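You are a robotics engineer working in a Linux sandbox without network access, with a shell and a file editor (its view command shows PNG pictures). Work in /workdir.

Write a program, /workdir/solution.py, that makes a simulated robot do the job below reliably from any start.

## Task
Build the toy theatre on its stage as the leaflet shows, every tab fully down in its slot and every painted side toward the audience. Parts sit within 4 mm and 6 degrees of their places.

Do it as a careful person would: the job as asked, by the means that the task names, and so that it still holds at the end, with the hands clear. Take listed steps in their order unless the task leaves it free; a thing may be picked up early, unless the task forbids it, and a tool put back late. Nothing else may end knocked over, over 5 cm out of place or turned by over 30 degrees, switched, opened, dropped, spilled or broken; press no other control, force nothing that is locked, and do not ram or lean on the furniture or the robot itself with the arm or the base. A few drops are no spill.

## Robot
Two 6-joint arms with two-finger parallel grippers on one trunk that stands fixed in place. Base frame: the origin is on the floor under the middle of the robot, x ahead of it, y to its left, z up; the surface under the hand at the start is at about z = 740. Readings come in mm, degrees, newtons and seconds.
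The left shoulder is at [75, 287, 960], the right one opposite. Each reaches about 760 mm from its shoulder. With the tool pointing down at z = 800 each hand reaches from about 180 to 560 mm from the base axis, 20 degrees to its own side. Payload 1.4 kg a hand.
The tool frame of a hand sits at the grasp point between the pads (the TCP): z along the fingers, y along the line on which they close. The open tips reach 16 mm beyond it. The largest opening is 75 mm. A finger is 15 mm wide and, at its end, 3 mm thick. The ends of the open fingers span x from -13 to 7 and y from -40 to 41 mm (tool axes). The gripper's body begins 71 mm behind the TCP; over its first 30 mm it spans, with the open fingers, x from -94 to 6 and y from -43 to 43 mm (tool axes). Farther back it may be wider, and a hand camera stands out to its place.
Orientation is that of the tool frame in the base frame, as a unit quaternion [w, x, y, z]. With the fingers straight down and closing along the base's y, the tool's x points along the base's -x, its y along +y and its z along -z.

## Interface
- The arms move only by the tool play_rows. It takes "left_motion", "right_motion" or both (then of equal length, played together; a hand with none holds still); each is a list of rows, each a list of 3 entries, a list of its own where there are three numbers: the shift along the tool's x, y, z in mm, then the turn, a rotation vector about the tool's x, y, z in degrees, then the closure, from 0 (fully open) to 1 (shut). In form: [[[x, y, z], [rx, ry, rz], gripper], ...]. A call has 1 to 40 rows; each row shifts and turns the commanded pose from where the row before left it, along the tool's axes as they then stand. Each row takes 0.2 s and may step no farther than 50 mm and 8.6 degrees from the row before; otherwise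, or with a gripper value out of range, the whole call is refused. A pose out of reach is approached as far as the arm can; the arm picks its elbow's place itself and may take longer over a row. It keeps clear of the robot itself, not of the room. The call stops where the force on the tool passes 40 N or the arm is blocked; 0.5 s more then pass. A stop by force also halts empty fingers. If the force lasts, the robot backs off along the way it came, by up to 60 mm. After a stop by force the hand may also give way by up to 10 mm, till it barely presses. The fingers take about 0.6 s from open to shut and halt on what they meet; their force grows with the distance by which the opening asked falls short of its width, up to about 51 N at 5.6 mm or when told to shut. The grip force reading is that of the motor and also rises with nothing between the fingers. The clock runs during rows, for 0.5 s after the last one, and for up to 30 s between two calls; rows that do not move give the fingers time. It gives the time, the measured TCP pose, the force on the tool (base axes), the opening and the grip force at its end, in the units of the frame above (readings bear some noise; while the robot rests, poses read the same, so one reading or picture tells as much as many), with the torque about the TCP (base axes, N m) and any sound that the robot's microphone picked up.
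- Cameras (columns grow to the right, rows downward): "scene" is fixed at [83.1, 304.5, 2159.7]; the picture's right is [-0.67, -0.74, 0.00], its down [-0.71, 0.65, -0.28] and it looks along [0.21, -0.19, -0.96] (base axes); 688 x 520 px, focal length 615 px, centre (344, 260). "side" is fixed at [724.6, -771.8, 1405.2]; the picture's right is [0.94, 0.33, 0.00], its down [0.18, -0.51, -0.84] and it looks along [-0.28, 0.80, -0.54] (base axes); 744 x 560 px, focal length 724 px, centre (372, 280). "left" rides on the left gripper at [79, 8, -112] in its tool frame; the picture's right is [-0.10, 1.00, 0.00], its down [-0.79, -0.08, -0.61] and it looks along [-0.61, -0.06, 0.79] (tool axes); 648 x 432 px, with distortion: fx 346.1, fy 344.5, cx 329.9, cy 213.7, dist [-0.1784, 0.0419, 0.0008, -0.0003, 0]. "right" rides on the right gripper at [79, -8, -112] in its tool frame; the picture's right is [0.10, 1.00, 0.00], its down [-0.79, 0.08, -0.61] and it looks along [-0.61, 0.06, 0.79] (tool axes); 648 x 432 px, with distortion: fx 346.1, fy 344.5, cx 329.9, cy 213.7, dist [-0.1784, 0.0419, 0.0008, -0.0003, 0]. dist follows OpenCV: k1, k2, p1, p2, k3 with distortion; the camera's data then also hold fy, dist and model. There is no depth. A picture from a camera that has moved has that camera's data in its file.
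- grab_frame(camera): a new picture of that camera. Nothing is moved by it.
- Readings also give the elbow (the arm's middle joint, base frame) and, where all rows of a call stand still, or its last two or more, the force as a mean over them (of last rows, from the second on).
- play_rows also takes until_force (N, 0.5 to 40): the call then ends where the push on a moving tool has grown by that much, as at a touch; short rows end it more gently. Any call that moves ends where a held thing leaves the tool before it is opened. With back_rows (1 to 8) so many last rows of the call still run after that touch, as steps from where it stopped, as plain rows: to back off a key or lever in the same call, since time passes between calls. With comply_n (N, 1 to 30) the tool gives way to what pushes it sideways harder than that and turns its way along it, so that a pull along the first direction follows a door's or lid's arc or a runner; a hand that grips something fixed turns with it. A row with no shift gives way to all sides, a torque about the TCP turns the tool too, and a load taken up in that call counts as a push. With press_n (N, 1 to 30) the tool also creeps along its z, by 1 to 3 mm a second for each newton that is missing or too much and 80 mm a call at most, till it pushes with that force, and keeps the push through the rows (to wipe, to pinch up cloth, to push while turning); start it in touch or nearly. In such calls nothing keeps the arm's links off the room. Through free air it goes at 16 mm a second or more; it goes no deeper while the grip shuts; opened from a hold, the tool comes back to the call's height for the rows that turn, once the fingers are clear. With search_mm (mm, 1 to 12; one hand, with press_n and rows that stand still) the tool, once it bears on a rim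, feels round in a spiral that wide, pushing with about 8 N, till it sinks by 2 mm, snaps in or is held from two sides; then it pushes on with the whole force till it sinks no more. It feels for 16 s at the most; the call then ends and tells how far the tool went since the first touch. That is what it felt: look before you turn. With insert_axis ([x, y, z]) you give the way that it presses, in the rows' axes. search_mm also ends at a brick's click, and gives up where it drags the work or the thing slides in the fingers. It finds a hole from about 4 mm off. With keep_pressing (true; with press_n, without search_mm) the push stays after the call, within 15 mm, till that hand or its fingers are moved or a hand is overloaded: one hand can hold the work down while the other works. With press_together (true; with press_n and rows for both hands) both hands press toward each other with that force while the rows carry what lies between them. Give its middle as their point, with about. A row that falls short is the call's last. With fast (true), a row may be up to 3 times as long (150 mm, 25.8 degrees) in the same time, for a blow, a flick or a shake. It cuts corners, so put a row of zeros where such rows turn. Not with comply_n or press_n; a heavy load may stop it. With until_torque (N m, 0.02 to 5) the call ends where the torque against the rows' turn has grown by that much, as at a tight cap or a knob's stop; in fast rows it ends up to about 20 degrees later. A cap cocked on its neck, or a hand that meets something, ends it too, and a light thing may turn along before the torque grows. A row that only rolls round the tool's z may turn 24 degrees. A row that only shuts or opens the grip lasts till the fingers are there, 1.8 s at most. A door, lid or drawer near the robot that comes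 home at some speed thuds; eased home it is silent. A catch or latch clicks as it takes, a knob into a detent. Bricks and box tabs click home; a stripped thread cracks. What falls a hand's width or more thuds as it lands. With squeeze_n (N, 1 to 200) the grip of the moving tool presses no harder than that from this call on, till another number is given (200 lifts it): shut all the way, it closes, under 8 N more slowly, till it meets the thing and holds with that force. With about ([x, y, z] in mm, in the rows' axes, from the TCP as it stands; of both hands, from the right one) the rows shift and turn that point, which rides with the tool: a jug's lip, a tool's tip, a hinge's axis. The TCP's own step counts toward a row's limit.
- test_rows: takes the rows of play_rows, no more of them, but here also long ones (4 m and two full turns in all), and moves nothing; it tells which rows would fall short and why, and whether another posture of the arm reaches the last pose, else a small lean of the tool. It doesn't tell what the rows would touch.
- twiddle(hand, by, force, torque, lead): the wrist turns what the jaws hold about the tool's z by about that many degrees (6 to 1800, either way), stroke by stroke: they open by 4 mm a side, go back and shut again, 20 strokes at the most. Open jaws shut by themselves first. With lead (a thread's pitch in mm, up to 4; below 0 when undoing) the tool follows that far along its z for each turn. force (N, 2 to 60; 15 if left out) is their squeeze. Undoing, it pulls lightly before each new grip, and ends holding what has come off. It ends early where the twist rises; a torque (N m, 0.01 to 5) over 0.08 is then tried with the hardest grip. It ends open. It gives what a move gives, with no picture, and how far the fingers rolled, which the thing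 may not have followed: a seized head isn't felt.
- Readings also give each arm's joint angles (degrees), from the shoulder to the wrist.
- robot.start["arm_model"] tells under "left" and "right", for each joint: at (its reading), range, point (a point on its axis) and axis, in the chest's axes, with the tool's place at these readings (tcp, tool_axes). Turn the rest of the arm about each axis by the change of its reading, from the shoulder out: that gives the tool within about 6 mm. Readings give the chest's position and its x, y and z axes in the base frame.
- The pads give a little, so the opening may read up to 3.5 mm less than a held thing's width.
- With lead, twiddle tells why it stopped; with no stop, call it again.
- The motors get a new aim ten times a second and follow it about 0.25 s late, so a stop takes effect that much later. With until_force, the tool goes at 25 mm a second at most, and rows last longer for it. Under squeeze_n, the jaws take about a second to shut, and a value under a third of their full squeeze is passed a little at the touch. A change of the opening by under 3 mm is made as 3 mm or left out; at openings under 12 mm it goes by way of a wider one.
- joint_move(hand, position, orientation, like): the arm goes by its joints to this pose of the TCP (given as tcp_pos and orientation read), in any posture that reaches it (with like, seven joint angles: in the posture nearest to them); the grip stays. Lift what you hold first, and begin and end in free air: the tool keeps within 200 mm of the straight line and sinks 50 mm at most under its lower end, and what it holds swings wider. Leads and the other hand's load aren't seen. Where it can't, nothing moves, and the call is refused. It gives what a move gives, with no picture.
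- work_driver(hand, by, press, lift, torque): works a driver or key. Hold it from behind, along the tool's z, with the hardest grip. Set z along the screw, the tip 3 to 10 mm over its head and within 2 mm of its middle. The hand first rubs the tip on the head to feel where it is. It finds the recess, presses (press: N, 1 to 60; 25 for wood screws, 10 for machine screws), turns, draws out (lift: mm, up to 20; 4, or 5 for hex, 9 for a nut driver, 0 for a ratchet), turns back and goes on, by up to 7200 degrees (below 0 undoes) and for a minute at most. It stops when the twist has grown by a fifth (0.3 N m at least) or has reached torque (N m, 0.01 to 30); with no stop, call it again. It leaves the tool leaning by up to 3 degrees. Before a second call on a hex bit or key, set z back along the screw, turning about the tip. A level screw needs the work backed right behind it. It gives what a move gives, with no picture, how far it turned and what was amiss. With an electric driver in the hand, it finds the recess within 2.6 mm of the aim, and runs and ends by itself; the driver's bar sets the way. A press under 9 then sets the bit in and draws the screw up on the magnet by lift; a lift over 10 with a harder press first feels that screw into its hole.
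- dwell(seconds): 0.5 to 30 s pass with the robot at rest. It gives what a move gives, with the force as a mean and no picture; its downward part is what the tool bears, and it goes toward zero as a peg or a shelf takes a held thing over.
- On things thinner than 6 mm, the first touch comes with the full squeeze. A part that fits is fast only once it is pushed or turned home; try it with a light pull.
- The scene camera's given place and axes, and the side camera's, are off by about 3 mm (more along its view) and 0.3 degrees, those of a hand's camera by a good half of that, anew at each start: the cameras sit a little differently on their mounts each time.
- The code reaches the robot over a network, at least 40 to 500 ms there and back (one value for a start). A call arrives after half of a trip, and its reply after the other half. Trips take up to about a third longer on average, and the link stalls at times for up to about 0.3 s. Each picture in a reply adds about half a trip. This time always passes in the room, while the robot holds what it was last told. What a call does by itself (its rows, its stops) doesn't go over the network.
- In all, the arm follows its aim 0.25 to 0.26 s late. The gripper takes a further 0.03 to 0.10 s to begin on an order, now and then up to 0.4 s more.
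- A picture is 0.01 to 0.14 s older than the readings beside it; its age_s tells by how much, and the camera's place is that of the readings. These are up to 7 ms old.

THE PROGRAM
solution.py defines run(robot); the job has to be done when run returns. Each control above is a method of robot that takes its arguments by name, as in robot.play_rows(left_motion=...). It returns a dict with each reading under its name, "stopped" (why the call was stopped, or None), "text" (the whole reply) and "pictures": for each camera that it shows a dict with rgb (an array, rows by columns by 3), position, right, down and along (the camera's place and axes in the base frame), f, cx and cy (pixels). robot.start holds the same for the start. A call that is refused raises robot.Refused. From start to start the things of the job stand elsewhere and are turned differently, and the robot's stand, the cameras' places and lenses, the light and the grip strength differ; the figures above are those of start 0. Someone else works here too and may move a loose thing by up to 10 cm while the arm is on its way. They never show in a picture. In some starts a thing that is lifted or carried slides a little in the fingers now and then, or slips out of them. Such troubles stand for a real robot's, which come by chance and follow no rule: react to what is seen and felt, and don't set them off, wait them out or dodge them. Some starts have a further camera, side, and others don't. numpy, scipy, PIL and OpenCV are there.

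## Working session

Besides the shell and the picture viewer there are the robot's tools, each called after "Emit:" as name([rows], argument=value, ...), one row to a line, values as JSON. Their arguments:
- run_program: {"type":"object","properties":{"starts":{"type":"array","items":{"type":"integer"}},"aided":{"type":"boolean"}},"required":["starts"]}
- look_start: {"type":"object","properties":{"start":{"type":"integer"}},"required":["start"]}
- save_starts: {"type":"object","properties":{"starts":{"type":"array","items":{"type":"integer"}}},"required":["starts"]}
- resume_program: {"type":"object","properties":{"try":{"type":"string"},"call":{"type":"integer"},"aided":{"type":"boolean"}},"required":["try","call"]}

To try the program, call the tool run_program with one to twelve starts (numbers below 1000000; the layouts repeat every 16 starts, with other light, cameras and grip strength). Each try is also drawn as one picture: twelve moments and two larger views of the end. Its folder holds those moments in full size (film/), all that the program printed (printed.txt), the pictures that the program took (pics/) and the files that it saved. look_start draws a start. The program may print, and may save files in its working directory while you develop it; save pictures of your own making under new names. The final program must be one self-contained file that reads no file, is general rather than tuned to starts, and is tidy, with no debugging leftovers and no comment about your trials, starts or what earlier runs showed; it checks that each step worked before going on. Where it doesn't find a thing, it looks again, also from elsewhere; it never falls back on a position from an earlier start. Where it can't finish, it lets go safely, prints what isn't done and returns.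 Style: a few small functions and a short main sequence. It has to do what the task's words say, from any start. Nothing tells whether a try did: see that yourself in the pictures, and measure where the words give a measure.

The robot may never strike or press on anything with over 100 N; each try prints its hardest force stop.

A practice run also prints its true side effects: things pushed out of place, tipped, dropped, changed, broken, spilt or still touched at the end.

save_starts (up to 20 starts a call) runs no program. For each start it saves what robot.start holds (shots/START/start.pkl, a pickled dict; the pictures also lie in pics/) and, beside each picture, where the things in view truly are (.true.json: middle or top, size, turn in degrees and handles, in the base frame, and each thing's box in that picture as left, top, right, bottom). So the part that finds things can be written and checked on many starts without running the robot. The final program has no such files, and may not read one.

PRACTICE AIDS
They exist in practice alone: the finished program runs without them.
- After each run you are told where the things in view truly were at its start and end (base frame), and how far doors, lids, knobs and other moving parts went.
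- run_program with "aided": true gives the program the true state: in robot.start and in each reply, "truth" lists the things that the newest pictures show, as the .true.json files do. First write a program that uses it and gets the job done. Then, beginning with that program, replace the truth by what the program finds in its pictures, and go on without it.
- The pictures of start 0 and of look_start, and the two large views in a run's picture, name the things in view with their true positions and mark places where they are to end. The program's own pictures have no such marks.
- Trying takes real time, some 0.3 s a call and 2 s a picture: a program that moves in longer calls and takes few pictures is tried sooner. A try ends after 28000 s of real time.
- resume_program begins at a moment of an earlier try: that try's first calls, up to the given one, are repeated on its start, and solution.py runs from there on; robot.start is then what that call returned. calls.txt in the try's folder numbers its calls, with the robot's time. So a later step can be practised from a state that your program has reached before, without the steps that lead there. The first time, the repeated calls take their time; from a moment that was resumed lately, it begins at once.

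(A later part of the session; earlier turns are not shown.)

```bash
cd /workdir; cat src/c_vision.py src/d_kin.py
```

```text
# ---------------------------------------------------------------- seeing

HIDDEN = -1


def camera_pose(picture):
    u, _, v = np.linalg.svd(np.array([picture["right"], picture["down"], picture["along"]]).T)
    T = pose(picture["position"])
    T[:3, :3] = u @ v
    return T


def clip_near(corners, near=15.0):
    kept = []
    for a, b in zip(np.roll(corners, 1, 0), corners):
        if (a[2] < near) != (b[2] < near):
            kept.append(a + (b - a) * (near - a[2]) / (b[2] - a[2]))
        if b[2] >= near:
            kept.append(b)
    return np.array(kept)


class View:
    """An undistorted picture, with the pose of its camera and the robot (as spheres) at that moment."""

    def __init__(self, picture, camera, things, spheres):
        self.pose, self.things, self.spheres = camera, things, spheres
        rgb, self.f = picture["rgb"], picture["f"]
        lens = np.array(picture.get("dist", np.zeros(5)), float)
        self.size = (np.array(rgb.shape[1::-1]) * (1.3 if lens.any() else 1)).astype(int)
        self.centre = self.size / 2
        given = np.array([[self.f, 0, picture["cx"]], [0, picture.get("fy", self.f), picture["cy"]], [0, 0, 1]])
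        plain = np.array([[self.f, 0, self.centre[0]], [0, self.f, self.centre[1]], [0, 0, 1]])
        u, v = cv2.initUndistortRectifyMap(given, lens, None, plain, tuple(self.size), cv2.CV_32FC1)
        self.image = cv2.remap(rgb.astype(np.float32), u, v, cv2.INTER_CUBIC, borderMode=cv2.BORDER_REPLICATE)
        self.outside = (u < 2) | (v < 2) | (u > rgb.shape[1] - 3) | (v > rgb.shape[0] - 3)

    def project(self, local):
        return local[..., :2] / np.maximum(local[..., 2:], 1) * self.f + self.centre

    def lookup(self, table, pixels):
        u, v = np.moveaxis(np.clip(np.rint(pixels), 0, self.size - 1).astype(int), -1, 0)
        return table[v, u]

    def colours(self, points):
        """Red, green and blue at these points of the base frame."""
        return np.moveaxis(self.lookup(self.image, self.project(apply(inv(self.pose), points))), -1, 0).clip(0) + 8

    def robot_nearness(self):
        """1 / depth of the robot in each pixel."""
        nearness = np.zeros(self.outside.shape, np.float32)
        local = apply(inv(self.pose), self.spheres[:, :3])
        for i in np.argsort(-local[:, 2]):
            radius, (u, v) = max(self.spheres[i, 3], 5), self.project(local[i])
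            if local[i, 2] > max(radius, 30) and abs(u) + abs(v) < 4000:
                cv2.circle(nearness, (int(u), int(v)), int(self.f * radius / local[i, 2]), 1 / (local[i, 2] - 4), -1)
        return nearness

    def render(self):
        """Which face of which thing each pixel should show."""
        nearness = self.robot_nearness()
        labels = np.where(nearness > 0, HIDDEN, 0).astype(np.int16)
        for index, thing in enumerate(self.things):
            T = inv(self.pose) @ thing.pose
            for corners, normal, group in thing.faces:
                corners, normal = apply(T, corners), T[:3, :3] @ normal
                if normal @ corners[0] < -1e-6 and corners[:, 2].max() > 15:
                    self.draw(corners, normal / (normal @ corners[0]), 10 * index + group + 1, labels, nearness)
        labels[self.outside] = HIDDEN
        labels[[0, -1]] = labels[:, [0, -1]] = HIDDEN
        return labels

    def draw(self, corners, plane, label, labels, nearness):
        pixels = self.project(corners if corners[:, 2].min() > 15 else clip_near(corners))
        low, high = np.clip([pixels.min(0), pixels.max(0) + 2], 0, self.size).astype(int)
        if (high > low).all():
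            window = np.s_[low[1]:high[1], low[0]:high[0]]
            inside = cv2.fillPoly(np.zeros((high - low)[::-1], np.uint8), [((pixels - low) * 16).astype(np.int32)], 1, shift=4)
            u, v = [(np.arange(low[i], high[i]) - self.centre[i]) / self.f * plane[i] for i in (0, 1)]
            near = np.clip(u + v[:, None] + plane[2], 1 / corners[:, 2].max(), 1 / max(corners[:, 2].min(), 15))
            front = (inside > 0) & (near.astype(np.float32) > nearness[window])
            labels[window][front], nearness[window][front] = label, near[front]

    def outward(self, T, samples):
        """Pixels of edge samples, and the directions in the picture that lead out of their faces."""
        pixels, ahead, inner = [self.project(apply(T, samples[:, :3] + 0.2 * step))
                                for step in (0, samples[:, 3:6], samples[:, 6:9])]
        normals = unit(ahead - pixels) @ [[0, 1], [-1, 0]]
        return pixels, normals * np.sign(((pixels - inner) * normals).sum(1))[:, None]

    def edges(self, body):
        """The clear edge samples of a body and of what stands on it, in its frame, each with a weight."""
        labels, found = self.render(), []
        for index, thing in enumerate(self.things):
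            if body in (thing, thing.parent):
                T = inv(self.pose) @ thing.pose
                pixels, normals = self.outward(T, thing.samples)
                a, b, c, d = [self.lookup(labels, pixels + k * normals) for k in (-2.2, -1.0, 1.4, 2.6)]
                clear = (b == 10 * index + thing.samples[:, 9] + 1) & (a == b) & (b != c) & (c == d) & (c != HIDDEN)
                samples = thing.samples[clear & (apply(T, thing.samples[:, :3])[:, 2] > 30)]
                S = pose() if thing is body else thing.place
                points = apply(S, samples[:, :3])
                weights = np.ones(len(points)) if thing is body else 0.3 / (1 + np.abs(points[:, 2]) / 15) ** 2
                found.append(np.c_[points, samples[:, 3:6] @ S[:3, :3].T, samples[:, 6:9] @ S[:3, :3].T, samples[:, 9], weights])
        return np.vstack(found)

    def measure(self, T, samples, reach):
        """Where the picture has an edge near each sample: pixels, normals, and whether there is one."""
        pixels, normals = self.outward(T, samples)
        across = np.arange(-reach - 1.5, reach + 1.6, 0.5)
        spots = pixels[:, None] + across[:, None] * normals[:, None]
        along = (normals @ [[0, 1], [-1, 0]])[:, None]
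        profile = sum(cv2.remap(self.image, (spots + k * along).astype(np.float32), None, cv2.INTER_CUBIC) for k in (-1, 0, 1)) / 3
        step, offsets = profile[:, 3:] - profile[:, :-3], (across[3:] + across[:-3]) / 2
        strength = np.where(samples[:, 9:10] == Body.SLOT, step.sum(2) / 1.73, norm(step, axis=2))
        best = np.clip((strength * np.exp(-0.5 * (offsets / reach) ** 2)).argmax(1), 1, len(offsets) - 2)
        a, b, c = [strength[np.arange(len(best)), best + k] for k in (-1, 0, 1)]
        offset = offsets[best] + 0.5 * np.clip(0.5 * (a - c) / np.minimum(a - 2 * b + c, -1e-3), -1, 1)
        return pixels + offset[:, None] * normals, normals, b > 4 + 0.06 * profile.mean((1, 2))

    def scores(self, body, grid, blur):
        """How well the body's edges lie on those of the picture after each of a grid of moves."""
        samples = self.edges(body)
        samples = samples[::len(samples) // 400 + 1]
        image = cv2.GaussianBlur(np.log(np.maximum(self.image, 0) + 25), (0, 0), 0.8)
        du, dv = cv2.Sobel(image, -1, 1, 0, scale=1 / 8), cv2.Sobel(image, -1, 0, 1, scale=1 / 8)
        uu, uv, vv = [(a * b).sum(2) for a, b in ((du, du), (du, dv), (dv, dv))]
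        usable = ~self.outside & (self.robot_nearness() < 1 / 150)
        T = inv(self.pose) @ body.pose
        normals = self.outward(T, samples)[1]
        sectors = np.rint(np.arctan2(normals[:, 1], normals[:, 0]) / (np.pi / 8)).astype(int) % 8
        moves, scores = (T @ grid).astype(np.float32), np.zeros(len(grid))
        for sector in np.unique(sectors):
            c, s = np.cos(sector * np.pi / 4), np.sin(sector * np.pi / 4)
            response = np.maximum(float(c) * (uu - vv) + float(2 * s) * uv, 0) / (uu + vv + 0.0015)
            response = cv2.GaussianBlur(response ** 2, (0, 0), blur)
            response = (response - cv2.blur(response, (21, 21))) * usable
            for sample in samples[sectors == sector]:
                local = moves[:, :3, :3] @ sample[:3].astype(np.float32) + moves[:, :3, 3]
                scores += self.lookup(response, self.project(local)) * np.sqrt(sample[10])
        return scores


def search(views, body, grid, blur=1.2, count=3):
    """Some distinct places, each a move of the grid away, where the body fits the views; the best comes first."""
    grid = body.pivot @ grid @ inv(body.pivot)
    scores, corners, found = sum(view.scores(body, grid, blur) for view in views), grid[:, :3] @ np.r_[body.low, 1], []
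    for _ in range(count):
        found.append(body.place @ grid[scores.argmax()])
        scores[norm(corners - corners[scores.argmax()], axis=1) < 2.5] = -np.inf
    return found


class Fit:
    """Moves a body till its edges lie on those in the views; spread says how far it may go about its pivot."""

    def __init__(self, views, body, spread):
        start = body.place @ body.pivot
        for reaches in ((5, 3.5), (2.5, 2, 2)):
            edges = [(view, view.edges(body)) for view in views]
            for reach in reaches:
                seen = [(view, samples, *view.measure(inv(view.pose) @ body.pose, samples, reach))
                        for view, samples in edges if len(samples)]
                for _ in range(4):
                    self.step(body, seen, reach / 5, twist(inv(start) @ body.place @ body.pivot), np.array(spread, float))
        self.place = body.place

    def step(self, body, seen, tolerance, off, spread):
        H, g = np.diag(spread ** -2), off / spread ** 2
        self.count, total = 0, 1e-6
        for view, samples, pixels, normals, found in seen:
            T, points = inv(view.pose) @ body.pose @ body.pivot, apply(inv(body.pivot), samples[:, :3])
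            local = apply(T, points)
            misses = ((view.project(local) - pixels) * normals).sum(1)
            pull = np.c_[normals, -(normals * local[:, :2]).sum(1) / local[:, 2]] * (view.f / local[:, 2:]) @ T[:3, :3]
            J = np.c_[pull, np.radians(np.cross(points, pull))]
            weights = found * samples[:, 10] / (tolerance ** 2 + misses ** 2) / 4
            H, g = H + J.T * weights @ J, g + J.T @ (weights * misses)
            self.count += samples[found & (np.abs(misses) < 0.8), 10].sum()
            total += samples[:, 10].sum()
        move = -np.linalg.solve(H, g)
        body.place = body.place @ body.pivot @ pose(move[:3], move[3:]) @ inv(body.pivot)
        self.share, self.merit = self.count / total, 0.7 * self.count - 0.4 * total


def find(views, body, spread, searches, needed, enough=1.0):
    """Fits a body to the views from its believed place, then from ever wider searches till enough of its edges agree."""
    before, best = body.place, None
    for grid in [None] + searches:
        body.place = before
        for body.place in [before] if grid is None else search(views, body, grid):
            fit = Fit(views, body, spread)
            fit.merit += sum(view.scores(body, pose()[None], 0.6)[0] for view in views) + 4 * (grid is None)
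            best = fit if best is None or fit.merit > best.merit else best
        if best.count > needed and best.share > (enough if grid is None else enough - 0.15):
            break
    if best.count < needed or best.share < 0.5:
        body.place = before
        raise Trouble(f"the {body.name} is not seen where it should be")
    body.place = best.place
    return best


# ---------------------------------------------------------------- the arms' geometry

JOINTS = [0, 1, 3, 4, 5, 6]
UPPER_ARM, FOREARM, WRIST, HAND = 264.0, (-60.0, 0, 245.0), 74.0, (44.0, 0, 166.3)
OPENING = 75.0
DOWN = turn_y(180)


def links(q, side):
    """Frames of the shoulder, elbow, the three wrist joints and the tool; side is 1 (left) or -1."""
    shoulder = pose((60, 300 * side, 960), (0, 0, -side * q[0])) @ pose((20, 0, 0), (0, q[1], 0))
    elbow = shoulder @ pose((0, 0, UPPER_ARM), (0, q[2], 0))
    pitch = elbow @ pose(FOREARM, (0, q[3], 0))
    yaw = pitch @ pose((0, 0, WRIST), (side * (90 - q[4]), 0, 0))
    return shoulder, elbow, pitch, yaw, yaw @ turn_z(-side * q[5]) @ pose(HAND)


def joints(T, side):
    """Joint angles for a tool pose, and the reach in mm that is left over."""
    R = T[:3, :3]
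    wrist = T[:3, 3] - R @ HAND - (60, 300 * side, 960)
    heading = np.arctan2(wrist[1], wrist[0])
    c, s = np.cos(heading), np.sin(heading)
    R = np.array([[c, s, 0], [-s, c, 0], [0, 0, 1]]) @ R
    pitch = np.arctan2(R[0, 2], R[2, 2]) % (2 * np.pi)
    c, s = np.cos(pitch), np.sin(pitch)
    roll = np.arctan2(s * R[2, 1] - c * R[0, 1], c * R[0, 0] - s * R[2, 0])
    out, up = np.hypot(wrist[0], wrist[1]) - 20 - WRIST * s, wrist[2] - WRIST * c
    span, forearm = np.hypot(out, up), np.hypot(FOREARM[0], FOREARM[2])
    bend = np.arccos(min(1, max(-1, (span ** 2 - UPPER_ARM ** 2 - forearm ** 2) / (2 * UPPER_ARM * forearm))))
    shoulder = np.arctan2(out, up) - np.arctan2(forearm * np.sin(bend), UPPER_ARM + forearm * np.cos(bend))
    elbow = bend + np.arctan2(-FOREARM[0], FOREARM[2])
    q = [-side * heading, shoulder, elbow, pitch - shoulder - elbow, np.pi / 2 + side * np.arcsin(R[1, 2]), -side * roll]
    return np.degrees(q), UPPER_ARM + forearm - span


def finger_points():
    """Points on the inner and outer faces of a finger whose pad lies in the plane y = 0."""
    points = []
    for z in (16, 8, 0, -9, -18, -27, -36, -45, -54):
        back = np.interp(-z, (-16, 37, 54), (-5, -55, -92))
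        thick = np.interp(-z, (-16, 13, 50), (2.6, 7.6, 24.5))
        for x in np.linspace(7, back, int((7 - back) / 10) + 2):
            points += [(x, y, z, 0) for y in np.linspace(max(0, -z / 16), thick, int(thick / 12) + 2)]
    return np.array(points)


FINGER = finger_points()
HAND_BODY = np.array([(x, y, -74, 13) for x in range(-86, -5, 16) for y in (-30, -15, 0, 15, 30)] + [(-82, 0, -96, 16)]
                     + [(-44, 0, z, 30) for z in range(-105, -181, -25)] + [(x, 0, -122, 8) for x in range(-5, 70, 10)]
                     + [(86, y, -120, 16) for y in (-11, 0, 11)], float)


def moved(T, spheres):
    return np.c_[apply(T, spheres[:, :3]), spheres[:, 3]]


def hand_spheres(opening):
    finger = FINGER + (0, opening / 2, 0, 0)
    carriages = [(x, y * (opening / 2 + 14), -62, 10) for x in range(-83, 0, 16) for y in (1, -1)]
    return np.vstack([finger, finger * (1, -1, 1, 1), carriages, HAND_BODY])


def limb(start, end):
    return np.c_[np.linspace(start, end, 7), np.full(7, 38)]


def between(these, those):
    """The gap between two sets of spheres."""
    return (cdist(these[:, :3], those[:, :3]) - these[:, 3:] - those[:, 3]).min()


def fold_room(q, side):
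    """How far the hand is from coming too near its own upper arm."""
    shoulder, elbow, _, _, tool = links(q, side)
    return between(moved(tool, HAND_BODY), limb(apply(shoulder, (0, 0, -40)), elbow[:3, 3])) - 10


def arm_spheres(q, side, opening):
    """The arm as spheres (x, y, z, radius) in the base frame."""
    shoulder, elbow, pitch, _, tool = links(q, side)
    limbs = limb(apply(shoulder, (0, 0, 70)), elbow[:3, 3]), limb(apply(elbow, (-60, 0, 0)), pitch[:3, 3])
    motor = np.array([(-50, 0, WRIST, 32), (-72, 0, WRIST, 34), (-45, 0, 40, 25)], float)
    return np.vstack([moved(tool, hand_spheres(opening)), moved(pitch, motor), *limbs])
```

```bash
cd /workdir; cat src/e_arm.py src/f_cell.py
```

```text
# ---------------------------------------------------------------- moving an arm

FRICTION = np.array([0.25, 0.7, 0.55, 0.35, 0.35, 0.45])   # by how much each joint trails its command


class Arm:
    """One arm. Its joint angles and poses are the true ones as far as known: readings plus offsets."""

    def __init__(self, robot, name, side):
        self.robot, self.name, self.side = robot, name, side
        self.limits = np.array(robot.start["arm_model"][name]["range"], float)[JOINTS]
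        self.offsets, self.trim, self.way, self.eye = np.zeros(6), np.zeros(6), np.zeros(6), None
        self.read(robot.start)
        self.command, self.asked, self.aim, self.landings, self.stance = self.reading, self.opening, None, 0, None
        self.eye = inv(self.reading) @ camera_pose(robot.start["pictures"][name])

    def read(self, reply):
        """Takes the joint angles from a reply, refined by the tool's position, which is given more finely."""
        q = np.array(reply[self.name + "_joint angles"])[JOINTS]
        at = links(q, self.side)[-1][:3, 3]
        J = np.array([links(q + 0.1 * step, self.side)[-1][:3, 3] - at for step in np.eye(6)]).T / 0.1
        self.motors = q + np.linalg.pinv(J, 0.02) @ (reply[self.name + "_tcp_pos"] - at)
        self.opening = reply[self.name + "_grip_width"]
        self.adjust(self.offsets, self.eye)

    def adjust(self, offsets, eye):
        self.offsets, self.eye = offsets, eye
        self.q = self.motors + offsets
        self.pose, self.reading = links(self.q, self.side)[-1], links(self.motors, self.side)[-1]

    def spheres(self):
        return arm_spheres(self.q, self.side, self.opening)

    def solve(self, T, spare=2.0):
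        """Joint angles for a tool pose, or None if it isn't within reach with so much to spare."""
        q, slack = joints(T, self.side)
        room = np.minimum(q - self.offsets - self.limits[:, 0], self.limits[:, 1] - q + self.offsets).min()
        return q if slack > spare and room > 2 + spare / 3 and slack < 390 else None

    def need(self, T):
        q = self.solve(T, 0.5)
        if q is None:
            raise Trouble("a place is out of reach")
        return q

    def play(self, commands, **options):
        """Commands these joint angles, one to a row; returns why the arm stopped early, if it did."""
        rows, T = [], self.command
        for q in commands:
            goal = links(np.clip(q - self.offsets, self.limits[:, 0] + 0.5, self.limits[:, 1] - 0.5), self.side)[-1]
            move = twist(inv(T) @ goal)
            count = int(max(norm(move[:3]) / 48, norm(move[3:]) / 8.3)) + 1
            for left in range(count, 0, -1):
                step = twist(inv(T) @ goal) / left
                rows.append([step[:3].tolist(), step[3:].tolist(), float(np.clip(1 - self.asked / OPENING, 0, 1))])
                T = T @ pose(step[:3], step[3:])
        for first in range(0, len(rows), 40):
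            reply = self.robot.play_rows(**{self.name + "_motion": rows[first:first + 40]}, **options)
            self.read(reply)
            reason = reply["stopped"] or next((key for key in reply if "out of reach" in key), None)
            if reason:
                self.command = self.reading
                if "other arm" in str(reply.get(reason)):
                    raise Trouble("the other arm is in the way")
                return reason
        self.command = T

    def follow(self, path, **options):
        """Runs along joint angles, commanding each joint ahead by its friction."""
        commands, previous = [], self.q
        for q in path:
            self.way = np.clip(self.way + (q - previous) / 0.15, -1, 1)
            commands.append(q + self.way * FRICTION)
            previous = q
        return self.play(commands, **options)

    def catch_up(self):
        """The robot's command slowly drifts from the one kept here; the joints' lag after a free move tells how."""
        lag = twist(inv(self.command) @ links(self.motors + self.way * FRICTION, self.side)[-1])
        self.command = self.command @ pose(lag[:3] / 4, lag[3:] / 12)

    def relax(self):
        """Stops pressing, so that the hand does not jump when it lets go."""
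        self.way = np.zeros(6)
        self.play([self.q] * 2)

    def line(self, start, end, step):
        """Joint angles along a straight line between tool poses."""
        move = twist(inv(start) @ end)
        count = int(max(norm(move[:3]), 4 * norm(move[3:])) / step) + 1
        return [self.need(start @ pose(move[:3] * i / count, move[3:] * i / count)) for i in range(1, count + 1)]

    def glide(self, T, step=8):
        return self.follow(self.line(self.pose, T, step))

    def settle(self, T):
        """Comes down on a pose with every joint sliding, so that friction leaves an error that can be learnt."""
        q, above = self.need(T), self.need(raised(T, 10))
        again = self.aim is not None and norm(self.aim[0][:3, 3] - T[:3, 3]) < 25
        self.landings = self.landings + 1 if again else 0
        self.trim = self.trim if again else self.trim / 2
        self.way = self.aim[1] if again else np.where(np.abs(q - above) > 0.05, np.sign(q - above), 1)
        lead = FRICTION + self.trim
        self.play([above + self.way * (self.trim - FRICTION - 0.5)] * 3 + [
            above + (q - above) * t + self.way * (lead - max(0, 0.5 - 0.8 * t)) for t in (0.25, 0.5, 0.75, 1)])
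        self.trim = np.clip(self.trim - self.way * (self.q - q) / min(1.2 + self.landings, 3.5), -3.5, 3.5)
        self.aim = T, self.way, np.where(np.abs(q - above) > 0.3, FRICTION + self.trim, lead)

    def sink(self, depth):
        """Goes on down from where the arm last settled."""
        T, way, lead = self.aim
        self.aim = raised(T, -depth), way, lead
        return self.play([q + way * lead for q in self.line(T, self.aim[0], 3.5)])

    def rub(self, radius):
        """Goes round in a small circle, pressing down lightly."""
        centre = raised(self.aim[0], max(0, self.pose[2, 3] - self.aim[0][2, 3] - 5))
        circle = [pose((radius * np.cos(a), radius * np.sin(a), 0)) @ centre for a in np.arange(11) * np.pi / 4]
        self.follow([self.need(T) for T in circle + [centre]])

    def shove(self, T, distance):
        """Goes along x from a pose against a steady load, leading each joint by as much as it has lagged."""
        lead = np.zeros(6)
        for x in [*np.linspace(0, distance, int(abs(distance) / 4) + 2), distance, distance]:
            q = self.need(pose((x, 0, 0)) @ T)
            if self.play([q + lead]):
                break
            lead = np.clip(lead + 0.7 * (q - self.q), -9, 9)
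        self.glide(pose((-6 * np.sign(distance), 0, 0)) @ self.pose, 3)

    def grip(self, opening):
        self.asked = opening
        row = [[0, 0, 0], [0, 0, 0], float(np.clip(1 - opening / OPENING, 0, 1))]
        self.read(self.robot.play_rows(**{self.name + "_motion": [row] * 3}))


# ---------------------------------------------------------------- both arms among the things

BOARD_SPREAD, FLAT_SPREAD = (5, 5, 5, 1, 1, 1.5), (8, 8, 0.5, 0.1, 0.1, 3)
BOARD_SEARCHES = [pose_grid((6, 6, 5, 0, 0, 0), (1, 1, 1, 1, 1, 1)), pose_grid((16, 16, 4, 0, 0, 3), (2, 2, 4, 1, 1, 1)),
                  pose_grid((50, 50, 0, 0, 0, 8), (2, 2, 1, 1, 1, 2))]
MOVED_SEARCHES = BOARD_SEARCHES + [pose_grid((112, 112, 0, 0, 0, 24), (3.5, 3.5, 1, 1, 1, 2))]
OFFER_SEARCHES = BOARD_SEARCHES[:2] + [pose_grid((6, 6, 6, 0, 25, 0), (1.5, 1.5, 1.5, 1, 1, 1))]
LEVERS = (8, 8, 7, 4, 3, 2)   # mm by which a degree of each joint may move the hand


def stretch(start, end):
    return np.linspace(start, end, int(np.abs(end - start) @ LEVERS / 22) + 2)[1:]


def eye_pose(position, target, roll):
    """A hand camera's pose that shows the target in the part of the picture that the fingers leave free."""
    along = unit(np.subtract(target, position))
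    right = unit(np.cross((0, 0, 1), along))
    T = pose(position)
    T[:3, :3] = np.c_[right, np.cross(along, right), along]
    return T @ turn_z(roll) @ turn_x(-17)


class Cell:
    """The robot and the kit: looking, and getting about without touching anything."""

    def __init__(self, robot):
        self.robot, self.kit, self.scene_error, self.random = robot, Kit(), pose(), np.random.default_rng(0)
        self.arms = {1: Arm(robot, "left", 1), -1: Arm(robot, "right", -1)}

    def view(self, arm=None):
        name = arm.name if arm else "scene"
        picture = self.robot.grab_frame(camera=name)["pictures"][name]
        spheres = np.vstack([each.spheres() for each in self.arms.values()])
        camera = arm.pose @ arm.eye if arm else self.scene_error @ camera_pose(picture)
        return View(picture, camera, self.kit.things + STAND, spheres)

    def locate(self, view, thing, spread=BOARD_SPREAD, searches=BOARD_SEARCHES):
        """Finds a board, or the beam, anew near where it was, if the view can show enough of it."""
        if view.edges(thing)[:, 10].sum() > 50:
            thing.place = thing.place if thing.parent else levelled(thing.place, thing.first[2, 3])
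            return find([view], thing, spread, OFFER_SEARCHES if thing.parent else searches, 30, 0.85)

    def anchor(self, view, thing):
        """Corrects the view's own pose by a board, if it can show enough of that."""
        known, fit = thing.place, self.locate(view, thing)
        view.pose, view.spheres = known @ inv(thing.place) @ view.pose, moved(known @ inv(thing.place), view.spheres)
        thing.place = known
        return fit

    def held(self, arm):
        return next((thing for thing in self.kit.things if thing.parent is arm), None)

    def bulk(self, arm, q, opening, load=True):
        """The arm in this posture, with what it holds, as spheres."""
        spheres, part = arm_spheres(q, arm.side, opening), self.held(arm)
        return np.vstack([spheres, dots(part, links(q, arm.side)[-1] @ part.place)]) if part and load else spheres

    def gap(self, spheres, without):
        return min(thing.distance(spheres) for thing in self.kit.things + self.kit.room if thing is not without)

    def apart(self, arm, spheres):
        """How far these spheres of one arm are from the other arm."""
        other = self.arms[-arm.side]
        return between(*[each[(each[:, 3] > 0) | (np.arange(len(each)) % 4 == 0)]
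                         for each in (spheres, self.bulk(other, other.q, other.opening))])

    def clearance(self, arm, q, opening, load=True):
        spheres = self.bulk(arm, q, opening, load)
        return min(40, self.gap(spheres, self.held(arm)), self.apart(arm, spheres) - 15, fold_room(q, arm.side))

    def lift(self, arm, T, opening):
        """Joint angles along the free way straight up from a tool pose."""
        way = []
        for height in range(0, 181, 15):
            q = arm.solve(raised(T, height), 0.5)
            if q is None or height and self.clearance(arm, q, opening, load=False) < 1:
                break
            way.append(q)
        return way

    def waypoints(self, arm, start, end):
        """Some postures above the work, near both ends of a move and between them."""
        poses = [pose(self.random.uniform((-200, -150, 0), (30, 150, 230))) @ links(start + share * (end - start), arm.side)[-1]
                 @ pose(turn=self.random.normal(0, 10, 3)) for share in self.random.choice((0, 0.3, 0.7, 1), 150)]
        return [q for q in map(arm.solve, poses + [home(arm.side)]) if q is not None]

    def route(self, arm, T, opening):
        """A short and roomy way to a tool pose: straight up, across by the joints, and straight down; or None."""
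        def toll(q, wanted):
            room = self.clearance(arm, q, opening)
            return np.inf if room < 4 else max(0, wanted - room) ** 2

        up, down = self.lift(arm, arm.pose, opening) or [arm.q], self.lift(arm, T, opening) or [arm.need(T)]
        nodes = np.array(up + self.waypoints(arm, up[0], down[0]) + down[::-1])
        rails = [(i, i + 1) for i in [*range(len(up) - 1), *range(len(nodes) - len(down), len(nodes) - 1)]]
        tolls, unchecked = np.array([toll(q, 26) for q in nodes]), {leg: () for leg in rails}
        lengths = cdist(nodes * LEVERS, nodes * LEVERS) + 60 + tolls + tolls[:, None]
        for leg in rails:
            lengths[leg] = 15
        for wanted in np.linspace(26, 4, 1500):
            before, corners = dijkstra(lengths, indices=0, return_predecessors=True)[1], [len(nodes) - 1]
            while corners[0] > 0:
                corners.insert(0, before[corners[0]])
            if corners[0] < 0:
                return None
            legs = list(zip(corners, corners[1:]))
            found = ((leg, toll(q, wanted)) for leg in legs
                     for q in unchecked.setdefault(leg, iter(self.random.permutation(stretch(*nodes[list(leg)])))))
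            leg, extra = next((each for each in found if each[1]), (None, 0))
            if leg is None:
                return [q for i, j in legs for q in ([nodes[j]] if (i, j) in rails else [nodes[i], *stretch(nodes[i], nodes[j]), nodes[j]])]
            lengths[leg] += extra

    def travel(self, arm, T, opening=None):
        """Takes an arm to a tool pose; an idle other arm makes room where it has to."""
        other = self.arms[-arm.side]
        arm.asked = arm.asked if opening is None else opening
        width = max(arm.asked, arm.opening)
        if not self.held(other) and self.apart(arm, self.bulk(arm, arm.need(T), width)) < 70:
            self.withdraw(other)
        path = self.route(arm, T, width)
        if path is None and not self.held(other) and self.withdraw(other):
            path = self.route(arm, T, width)
        self.go(arm, path)

    def go(self, arm, path):
        stop = arm.follow(path + path[-1:]) if path else "there is no free way"
        if stop:
            raise Trouble(stop)
        arm.catch_up()

    def withdraw(self, arm):
        """Takes an arm home; tells whether it had to move."""
        away = norm(arm.pose[:3, 3] - home(arm.side)[:3, 3]) > 40
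        if away:
            self.go(arm, self.route(arm, home(arm.side), arm.opening))
        return away


def home(side):
    return pose((270, 400 * side, 1020), (0, -10, 0)) @ DOWN
```

```bash
cd /workdir; cat src/g_survey.py src/h_plan.py
```

```text
# ---------------------------------------------------------------- finding the kit, and the arms' own errors

# x, y, z of the tool over the stage's middle, and its sideways tilt, pitch and roll
SURVEY = [(-70, 60, 210, 0, -10, 0), (-50, 70, 190, 10, 0, -90), (-20, 20, 150, 40, 0, -90), (-90, 40, 110, 5, 0, -90),
          (-60, -20, 150, 10, 0, 80), (-150, 110, 150, 15, -25, -20), (-110, 280, 200, 0, -5, 0),
          (-60, 330, 190, 0, 0, -90)]


def clear_view(cell):
    """Takes both hands up and out to their sides."""
    for arm in sorted(cell.arms.values(), key=lambda arm: -arm.side * arm.pose[1, 3]):
        goal = home(arm.side)
        up = [q for q in (arm.solve(raised(arm.pose, h)) for h in np.arange(0, 1020 - arm.pose[2, 3], 20)) if q is not None]
        start = up[-1] if up else arm.q
        arm.follow(up + list(np.linspace(start, arm.need(goal), int(np.abs(start - arm.need(goal)).max() / 4) + 2)))
        x, y, z, w = Rotation.from_matrix(goal[:3, :3]).as_quat()
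        arm.read(cell.robot.joint_move(hand=arm.name, position=goal[:3, 3].tolist(), orientation=[w, x, y, z]))
        arm.command = goal


def find_stage(cell):
    kit = cell.kit
    for _ in range(3):
        view = cell.view()
        kit.lay_out(pose((450, 0, STAGE_TOP)))
        kit.stage.place = search([view], kit.stage, pose_grid((170, 260, 0, 0, 0, 8), (4, 4, 1, 1, 1, 2)), 1.5)[0]
        fit = Fit([view], kit.stage, FLAT_SPREAD)
        if fit.share > 0.5:
            return kit.lay_out(levelled(kit.stage.place, STAGE_TOP))
    raise Trouble("the stage is not seen")


def sighting(cell, arm, thing):
    """The arm's joint readings and its camera's pose as seen from a board, or None."""
    view, known = cell.view(arm), thing.place
    pivot = inv(known) @ view.pose
    thing.place = search([view], thing, pivot @ pose_grid((0, 0, 0, 9, 9, 6), (1, 1, 1, 0.5, 0.5, 1.5)) @ inv(pivot), 2)[0]
    Fit([view], thing, (20, 20, 20, 5, 5, 5))
    fit = Fit([view], thing, (20, 20, 20, 5, 5, 5))
    seen, thing.place = known @ inv(thing.place) @ view.pose, known
    return (arm, arm.motors, inv(cell.kit.stage.place) @ seen) if fit.count > 80 and fit.share > 0.7 else None


def survey_pose(cell, arm, x, y, z, tilt, pitch, roll):
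    """A tool pose over the arm's own side of the kit, drawn back till it is within reach."""
    T = cell.kit.stage.place @ pose((x, y * arm.side, z)) @ turn_x(-tilt * arm.side) @ turn_y(pitch) @ turn_z(roll * arm.side)
    for back in range(0, 170, 20):
        q = arm.solve(pose((-back, 0, 0)) @ T @ DOWN, 20)
        if q is not None and cell.clearance(arm, q, 20) > 30:
            return pose((-back, 0, 0)) @ T @ DOWN


def calibrate(cell):
    """Looks at the boards from several postures, and works out the joints' offsets and the cameras' places."""
    kit, sightings = cell.kit, []
    stage, eyes = kit.stage.place, {side: arm.eye for side, arm in cell.arms.items()}

    def stage_at(x):
        return turn_z(x[4]) @ stage @ pose(x[:3], (0, 0, x[3]))

    def errors_of(arm, x):
        own = x[5:17] if arm.side > 0 else x[17:]
        return own[:6], pose(own[6:9], own[9:]) @ eyes[arm.side]

    def misfit(x):
        misses = [x / np.r_[6, 6, 4, 0.5, 2, np.tile([2.5] * 6 + [1.6] * 3 + [0.2] * 3, 2)]]
        for arm, q, seen in sightings:
            offsets, eye = errors_of(arm, x)
            miss = twist(inv(stage_at(x) @ seen) @ links(q + offsets, arm.side)[-1] @ eye) / (1, 1, 1, 0.2, 0.2, 0.2)
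            misses.append(miss / (1 + miss @ miss / 30) ** 0.25)
        return np.concatenate(misses)

    for side, arm in cell.arms.items():
        for numbers in SURVEY:
            T = survey_pose(cell, arm, *numbers)
            if T is not None:
                cell.travel(arm, T, 20)
                sightings += filter(None, [sighting(cell, arm, kit.racks[side] if numbers[1] > 200 else kit.stage)])
                found = least_squares(misfit, np.zeros(29)).x
                for each in cell.arms.values():
                    each.adjust(*errors_of(each, found))
                kit.lay_out(stage_at(found))
        if sum(each is arm for each, _, _ in sightings) < 3:
            raise Trouble("a hand camera does not find the stage")
        cell.withdraw(arm)
    cell.scene_error = kit.stage.place @ inv(stage)


def spot_beam(kit, view):
    """Finds the lying beam in the scene picture as a red bar."""
    grid = kit.stage.first @ pose((-120, 0, 5)) @ pose_grid((180, 400, 0, 0, 0, 45), (4, 8, 1, 1, 1, 3))
    probes = [(x, y, -0.5 if x else 1) for x in (-26, 0, 26) for y in range(-120, 121, 20)] + [(0, 146, -1), (0, -146, -1)]
    scores = 0
    for x, y, weight in probes:
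        red, green, blue = view.colours(grid[:, :3, :3] @ (x, y, 0) + grid[:, :3, 3])
        scores += weight * np.clip((red - 2 * green + blue) / (red + green + blue), 0, 0.25)
    if scores.max() < 0.7:
        raise Trouble("the beam is not seen")
    kit.lay_beam(kit.lying(grid[scores.argmax()]))


def overview(cell):
    """With the hands out of the way, finds again in the scene picture what lies loose."""
    for arm in cell.arms.values():
        if not cell.held(arm):
            cell.withdraw(arm)
    view = cell.view()
    for thing in cell.kit.boards:
        cell.locate(view, thing, FLAT_SPREAD, MOVED_SEARCHES)
    if cell.kit.beam.parent is None:
        spot_beam(cell.kit, view)


def beam_evidence(view, T):
    """How well a view bears out a pose of the beam: swags on the upper half of its front, a dark slot on top."""
    camera, evidence = apply(inv(T), view.pose[:3, 3]), 0
    if unit(camera - (-11, 0, 12))[0] < -0.25:
        upper, lower = [view.colours(apply(T, [(-11, y, z) for y in range(-100, 101)])) for z in (15, 5.5)]
        evidence += np.log(upper[1]).std() - np.log(lower[1]).std() - 0.05
    if unit(camera - (0, 0, 24))[2] > 0.25:
        slot, beside = [view.colours(apply(T, [(0, y + at, 24) for y in range(-10, 11)])) for at in (0, 40)]
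        evidence += min(np.log(beside[0].mean() / slot[0].mean()), 0.6) - 0.2
    return evidence


def read_beam(cell, view):
    """Fits the beam to a view as lying on each of its faces, either way round; tells whether one of these is borne out."""
    beam, best, spot = cell.kit.beam, 0.06, cell.kit.beam.place
    found = None
    for attitude in ATTITUDES:
        cell.kit.lay_beam(spot @ beam.middle @ attitude @ inv(beam.middle))
        with contextlib.suppress(Trouble):
            if cell.locate(view, beam) and beam_evidence(view, beam.place) > best:
                best, found = beam_evidence(view, beam.place), levelled(beam.place, beam.first[2, 3])
    cell.kit.lay_beam(spot if found is None else found)
    return found is not None


def inspect_beam(cell):
    """Looks at the lying beam from near, to tell which of its faces is which."""
    def worth(view):
        way = unit(view.pose[:3, 3] - centre)
        side = np.sign(way[0]) * 11.0
        points = [centre + unit(beam.place[:3, 1]) * y + (side, 0, z) for y in range(-110, 111, 20) for z in (-8, 11)]
        labels = view.lookup(view.render(), view.project(apply(inv(view.pose), points)))
        return np.mean((labels - 1) // 10 == view.things.index(beam)) ** 2 * min(1, 2.5 * norm(np.cross(way, beam.place[:3, 1])[2]))

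    beam = cell.kit.beam
    centre, arm = (beam.place @ beam.middle)[:3, 3], cell.arms[1 if beam.place[1, 3] > 0 else -1]
    for azimuths in ((0, 30, -30), (180, 150, 210)):
        posts = viewpoints(cell, arm, centre, (280, 340, 400), azimuths, (55, 68), (0, 90, -90, 45, -45))
        if take_post(cell, arm, posts, worth) > 0.5 and read_beam(cell, cell.view(arm)):
            return
        cell.withdraw(arm)
    raise Trouble("neither the beam's slot nor its pattern is seen")


def survey(cell):
    clear_view(cell)
    find_stage(cell)
    calibrate(cell)
    overview(cell)
    inspect_beam(cell)


# ---------------------------------------------------------------- choosing grips and viewpoints

PINCH = pose((-1, 0, 5))   # the middle of the pads, in the tool's frame


def outlook(cell, arm, T):
    """How many edge samples of the nearest board the hand's own camera has in its picture."""
    thing = min(cell.kit.boards, key=lambda thing: norm(thing.pose[:3, 3] - T[:3, 3]))
    x, y, z = apply(inv(T @ arm.eye) @ thing.pose, thing.samples[thing.samples[:, 2] > -0.1, :3]).T
    return ((np.abs(x) < z) & (y > -0.62 * z) & (y < 0.2 * z)).sum()


def exits(part, G):
    """Tool poses in the part's frame, nearest first, to which the open hand can slide off it from this grip."""
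    fingers, found = hand_spheres(0), []
    for angle in (0, 30, -30, 60, -60):
        way = apply(turn_y(angle), (0, 0, -1))
        away = (G @ pose(way * distance) for distance in range(20, 151, 10))
        found += itertools.islice((E for E in away if part.distance(moved(part.pose @ E, fingers)) > 13), 1)
    return sorted(found, key=lambda E: norm((E - G)[:3, 3]) - 0.5 * (part.pose @ E)[2, 3])


class Stance:
    """How well (cost) a hand fits at a part in some place, how wide it may open there, and where it comes and goes."""

    def __init__(self, cell, arm, part, place, G):
        def room(q):
            spheres = arm_spheres(q, arm.side, self.opening)
            return min(cell.gap(spheres, part), between(spheres, part.parent.spheres()) - 8 if offered else np.inf)

        self.arm, self.grip, self.cost, T = arm, G, np.inf, place @ G
        offered = isinstance(part.parent, Arm) and np.allclose(place, part.pose)
        postures = [arm.solve(T, 8), arm.solve(raised(T, 15), 5), arm.solve(raised(T, 36), 1)]
        if any(q is None or fold_room(q, arm.side) < 10 for q in postures):
            return
        for extra in (26, 18, 12, 7):
            self.opening = part.thickness + extra
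            gap = min(map(room, postures))
            if gap > 1.5 + extra / 10:
                break
        else:
            return
        for self.exit in exits(part, G):
            way = [arm.solve(place @ E, 3) for E in (self.exit, (self.exit + G) / 2)]
            if all(q is not None and room(q) > min(gap, 5) for q in way):
                slack, seen = joints(raised(T, 20), arm.side)[1], outlook(cell, arm, raised(T, 20))
                self.cost = 40 / extra + 8 / min(gap, 8) + 100 / slack + 300 / (seen + 20) + norm((self.exit - G)[:3, 3]) / 50
                return


def grips(part, holds):
    """Tool poses in the part's frame that take it by its faces at these holds, each with a cost."""
    found = []
    for hold, facing, tilt in itertools.product(holds, (90, -90), range(-80, 81, 10)):
        G = hold @ turn_x(tilt) @ turn_z(facing) @ DOWN @ inv(PINCH)
        if part.distance(moved(part.pose @ G, HAND_BODY)) > 8:
            found.append((G, (tilt / 35) ** 2 + abs(hold[1, 3]) / 25))
    return sorted(found, key=lambda grip: grip[1])


def lean(part):
    """How a hand leans, in the part's frame, to get past the robot's shelf; the closing fingers then tip the part."""
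    pinch = pose((part.pose @ part.middle)[:3, 3] + (0, 0, 5))
    angle = 0 if part.parent else np.clip(0.65 * (232 - pinch[0, 3]), 0, 25)
    return inv(part.pose) @ raised(pinch, angle / 3.3) @ turn_y(angle) @ inv(pinch) @ part.pose


def best_grip(cell, part, start, end, holds=None, arms=None):
    """The least cost at which one hand takes a part from one pose to another, and its stances at both."""
    least, best, tip = np.inf, None, lean(part) if np.allclose(start, part.pose) else pose()
    arms = arms or [arm for arm in cell.arms.values() if arm is not part.parent]
    for (G, cost), arm in itertools.product(grips(part, holds or part.holds), arms):
        if cost < least - 9 and all(arm.solve(T @ G, 8) is not None for T in (start @ tip, end)):
            stances = Stance(cell, arm, part, start, tip @ G), Stance(cell, arm, part, end, G)
            cost += sum(stance.cost for stance in stances) - arm.side * (end @ G)[1, 0]
            if cost < least:
                least, best = cost, stances
    return least, best


def free_slots(kit, part):
    for holder in kit.boards:
        for slot, thickness, length in holder.slots:
            taken = any(thing.parent is holder and norm(thing.place[:2, 3] - slot[:2, 3]) < 10 for thing in kit.things)
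            if thickness == part.tab[0] and length >= part.tab[1] and not taken:
                yield holder, slot


def fits(cell, part, place):
    """Whether the hand that holds a part, just as it holds it, has room to set it down at this pose."""
    stance = Stance(cell, part.parent, part, place, inv(part.place))
    if stance.cost < np.inf:
        part.parent.stance = stance
    return stance.cost < np.inf


def next_move(cell, part):
    """Cost, seat and stances for taking a part to its goal, or to a free slot from which another grip can go on."""
    seat = cell.kit.goal(part)
    goal = seat[0].pose @ seat[1]
    cost, stances = best_grip(cell, part, part.pose, goal)
    best = cost, seat, stances
    for holder, slot in free_slots(cell.kit, part) if cost > 21 else ():
        cost, stances = best_grip(cell, part, part.pose, holder.pose @ slot)
        if cost < best[0] - 9:
            cost += best_grip(cell, part, holder.pose @ slot, goal)[0] + 8 * (holder is not cell.kit.stage)
            best = min(best, (cost, (holder, slot), stances), key=lambda move: move[0])
    return best


def viewpoints(cell, arm, target, distances, azimuths, elevations, rolls):
    """Free tool poses from which an arm's camera looks at a point; azimuths go from the front to the arm's side."""
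    for distance, azimuth, elevation in itertools.product(distances, azimuths, elevations):
        turn = turn_z(cell.random.normal(-azimuth * arm.side, 4)) @ turn_y(cell.random.normal(elevation, 2))
        way = apply(turn, (-distance, 0, 0))
        for roll in rolls:
            T = eye_pose(target + way, target, roll * arm.side) @ inv(arm.eye)
            q = arm.solve(T, 10)
            if q is not None and cell.clearance(arm, q, arm.opening) > 25 and cell.apart(arm, cell.bulk(arm, q, arm.opening)) > 70:
                yield T
                break


def take_post(cell, arm, posts, worth):
    """Takes a hand to the one of these poses whose view is worth most, unless its present view will do; tells the worth."""
    def rating(q):
        view.pose = links(q, arm.side)[-1] @ arm.eye
        view.spheres = np.vstack([arm_spheres(q, arm.side, arm.opening), cell.arms[-arm.side].spheres()])
        return worth(view)

    view = View(cell.robot.start["pictures"][arm.name], pose(), cell.kit.things + STAND, None)
    if rating(arm.q) < 0.8:
        ranked = sorted(posts, key=lambda T: np.abs(arm.need(T) - arm.q).sum() / 3000 - rating(arm.need(T)))
        path = next(filter(None, (cell.route(arm, T, arm.opening) for T in ranked[:6])), None)
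        if path:
            cell.go(arm, path)
    return rating(arm.q)


def post_watcher(cell, watcher, part, base):
    """Takes the idle hand to where its camera sees the held part and the board under it."""
    def worth(view):
        own, ground = view.edges(part), view.edges(base)
        upright, low = np.abs(own[:, 5]) > 0.5, own[:, 2] < part.low[2] + 45
        way = apply(inv(part.pose), view.pose[:3, 3])
        seen = min((upright & low).sum() * part.spacing / 48, (~upright).sum() * part.spacing / 60, ground[:, 10].sum() / 120, 1)
        return seen * min(1, 270 / norm(way)) * min(1, 1.4 * abs(unit(way)[0]))

    target = apply(part.pose, (0, 0, 5 + part.high[2] / 4))
    take_post(cell, watcher, viewpoints(cell, watcher, target, (210, 270, 340, 420), (-40, -15, 10, 30, 50, 65, 85),
                                        (15, 30, 45), (0, 35, -35)), worth)
```

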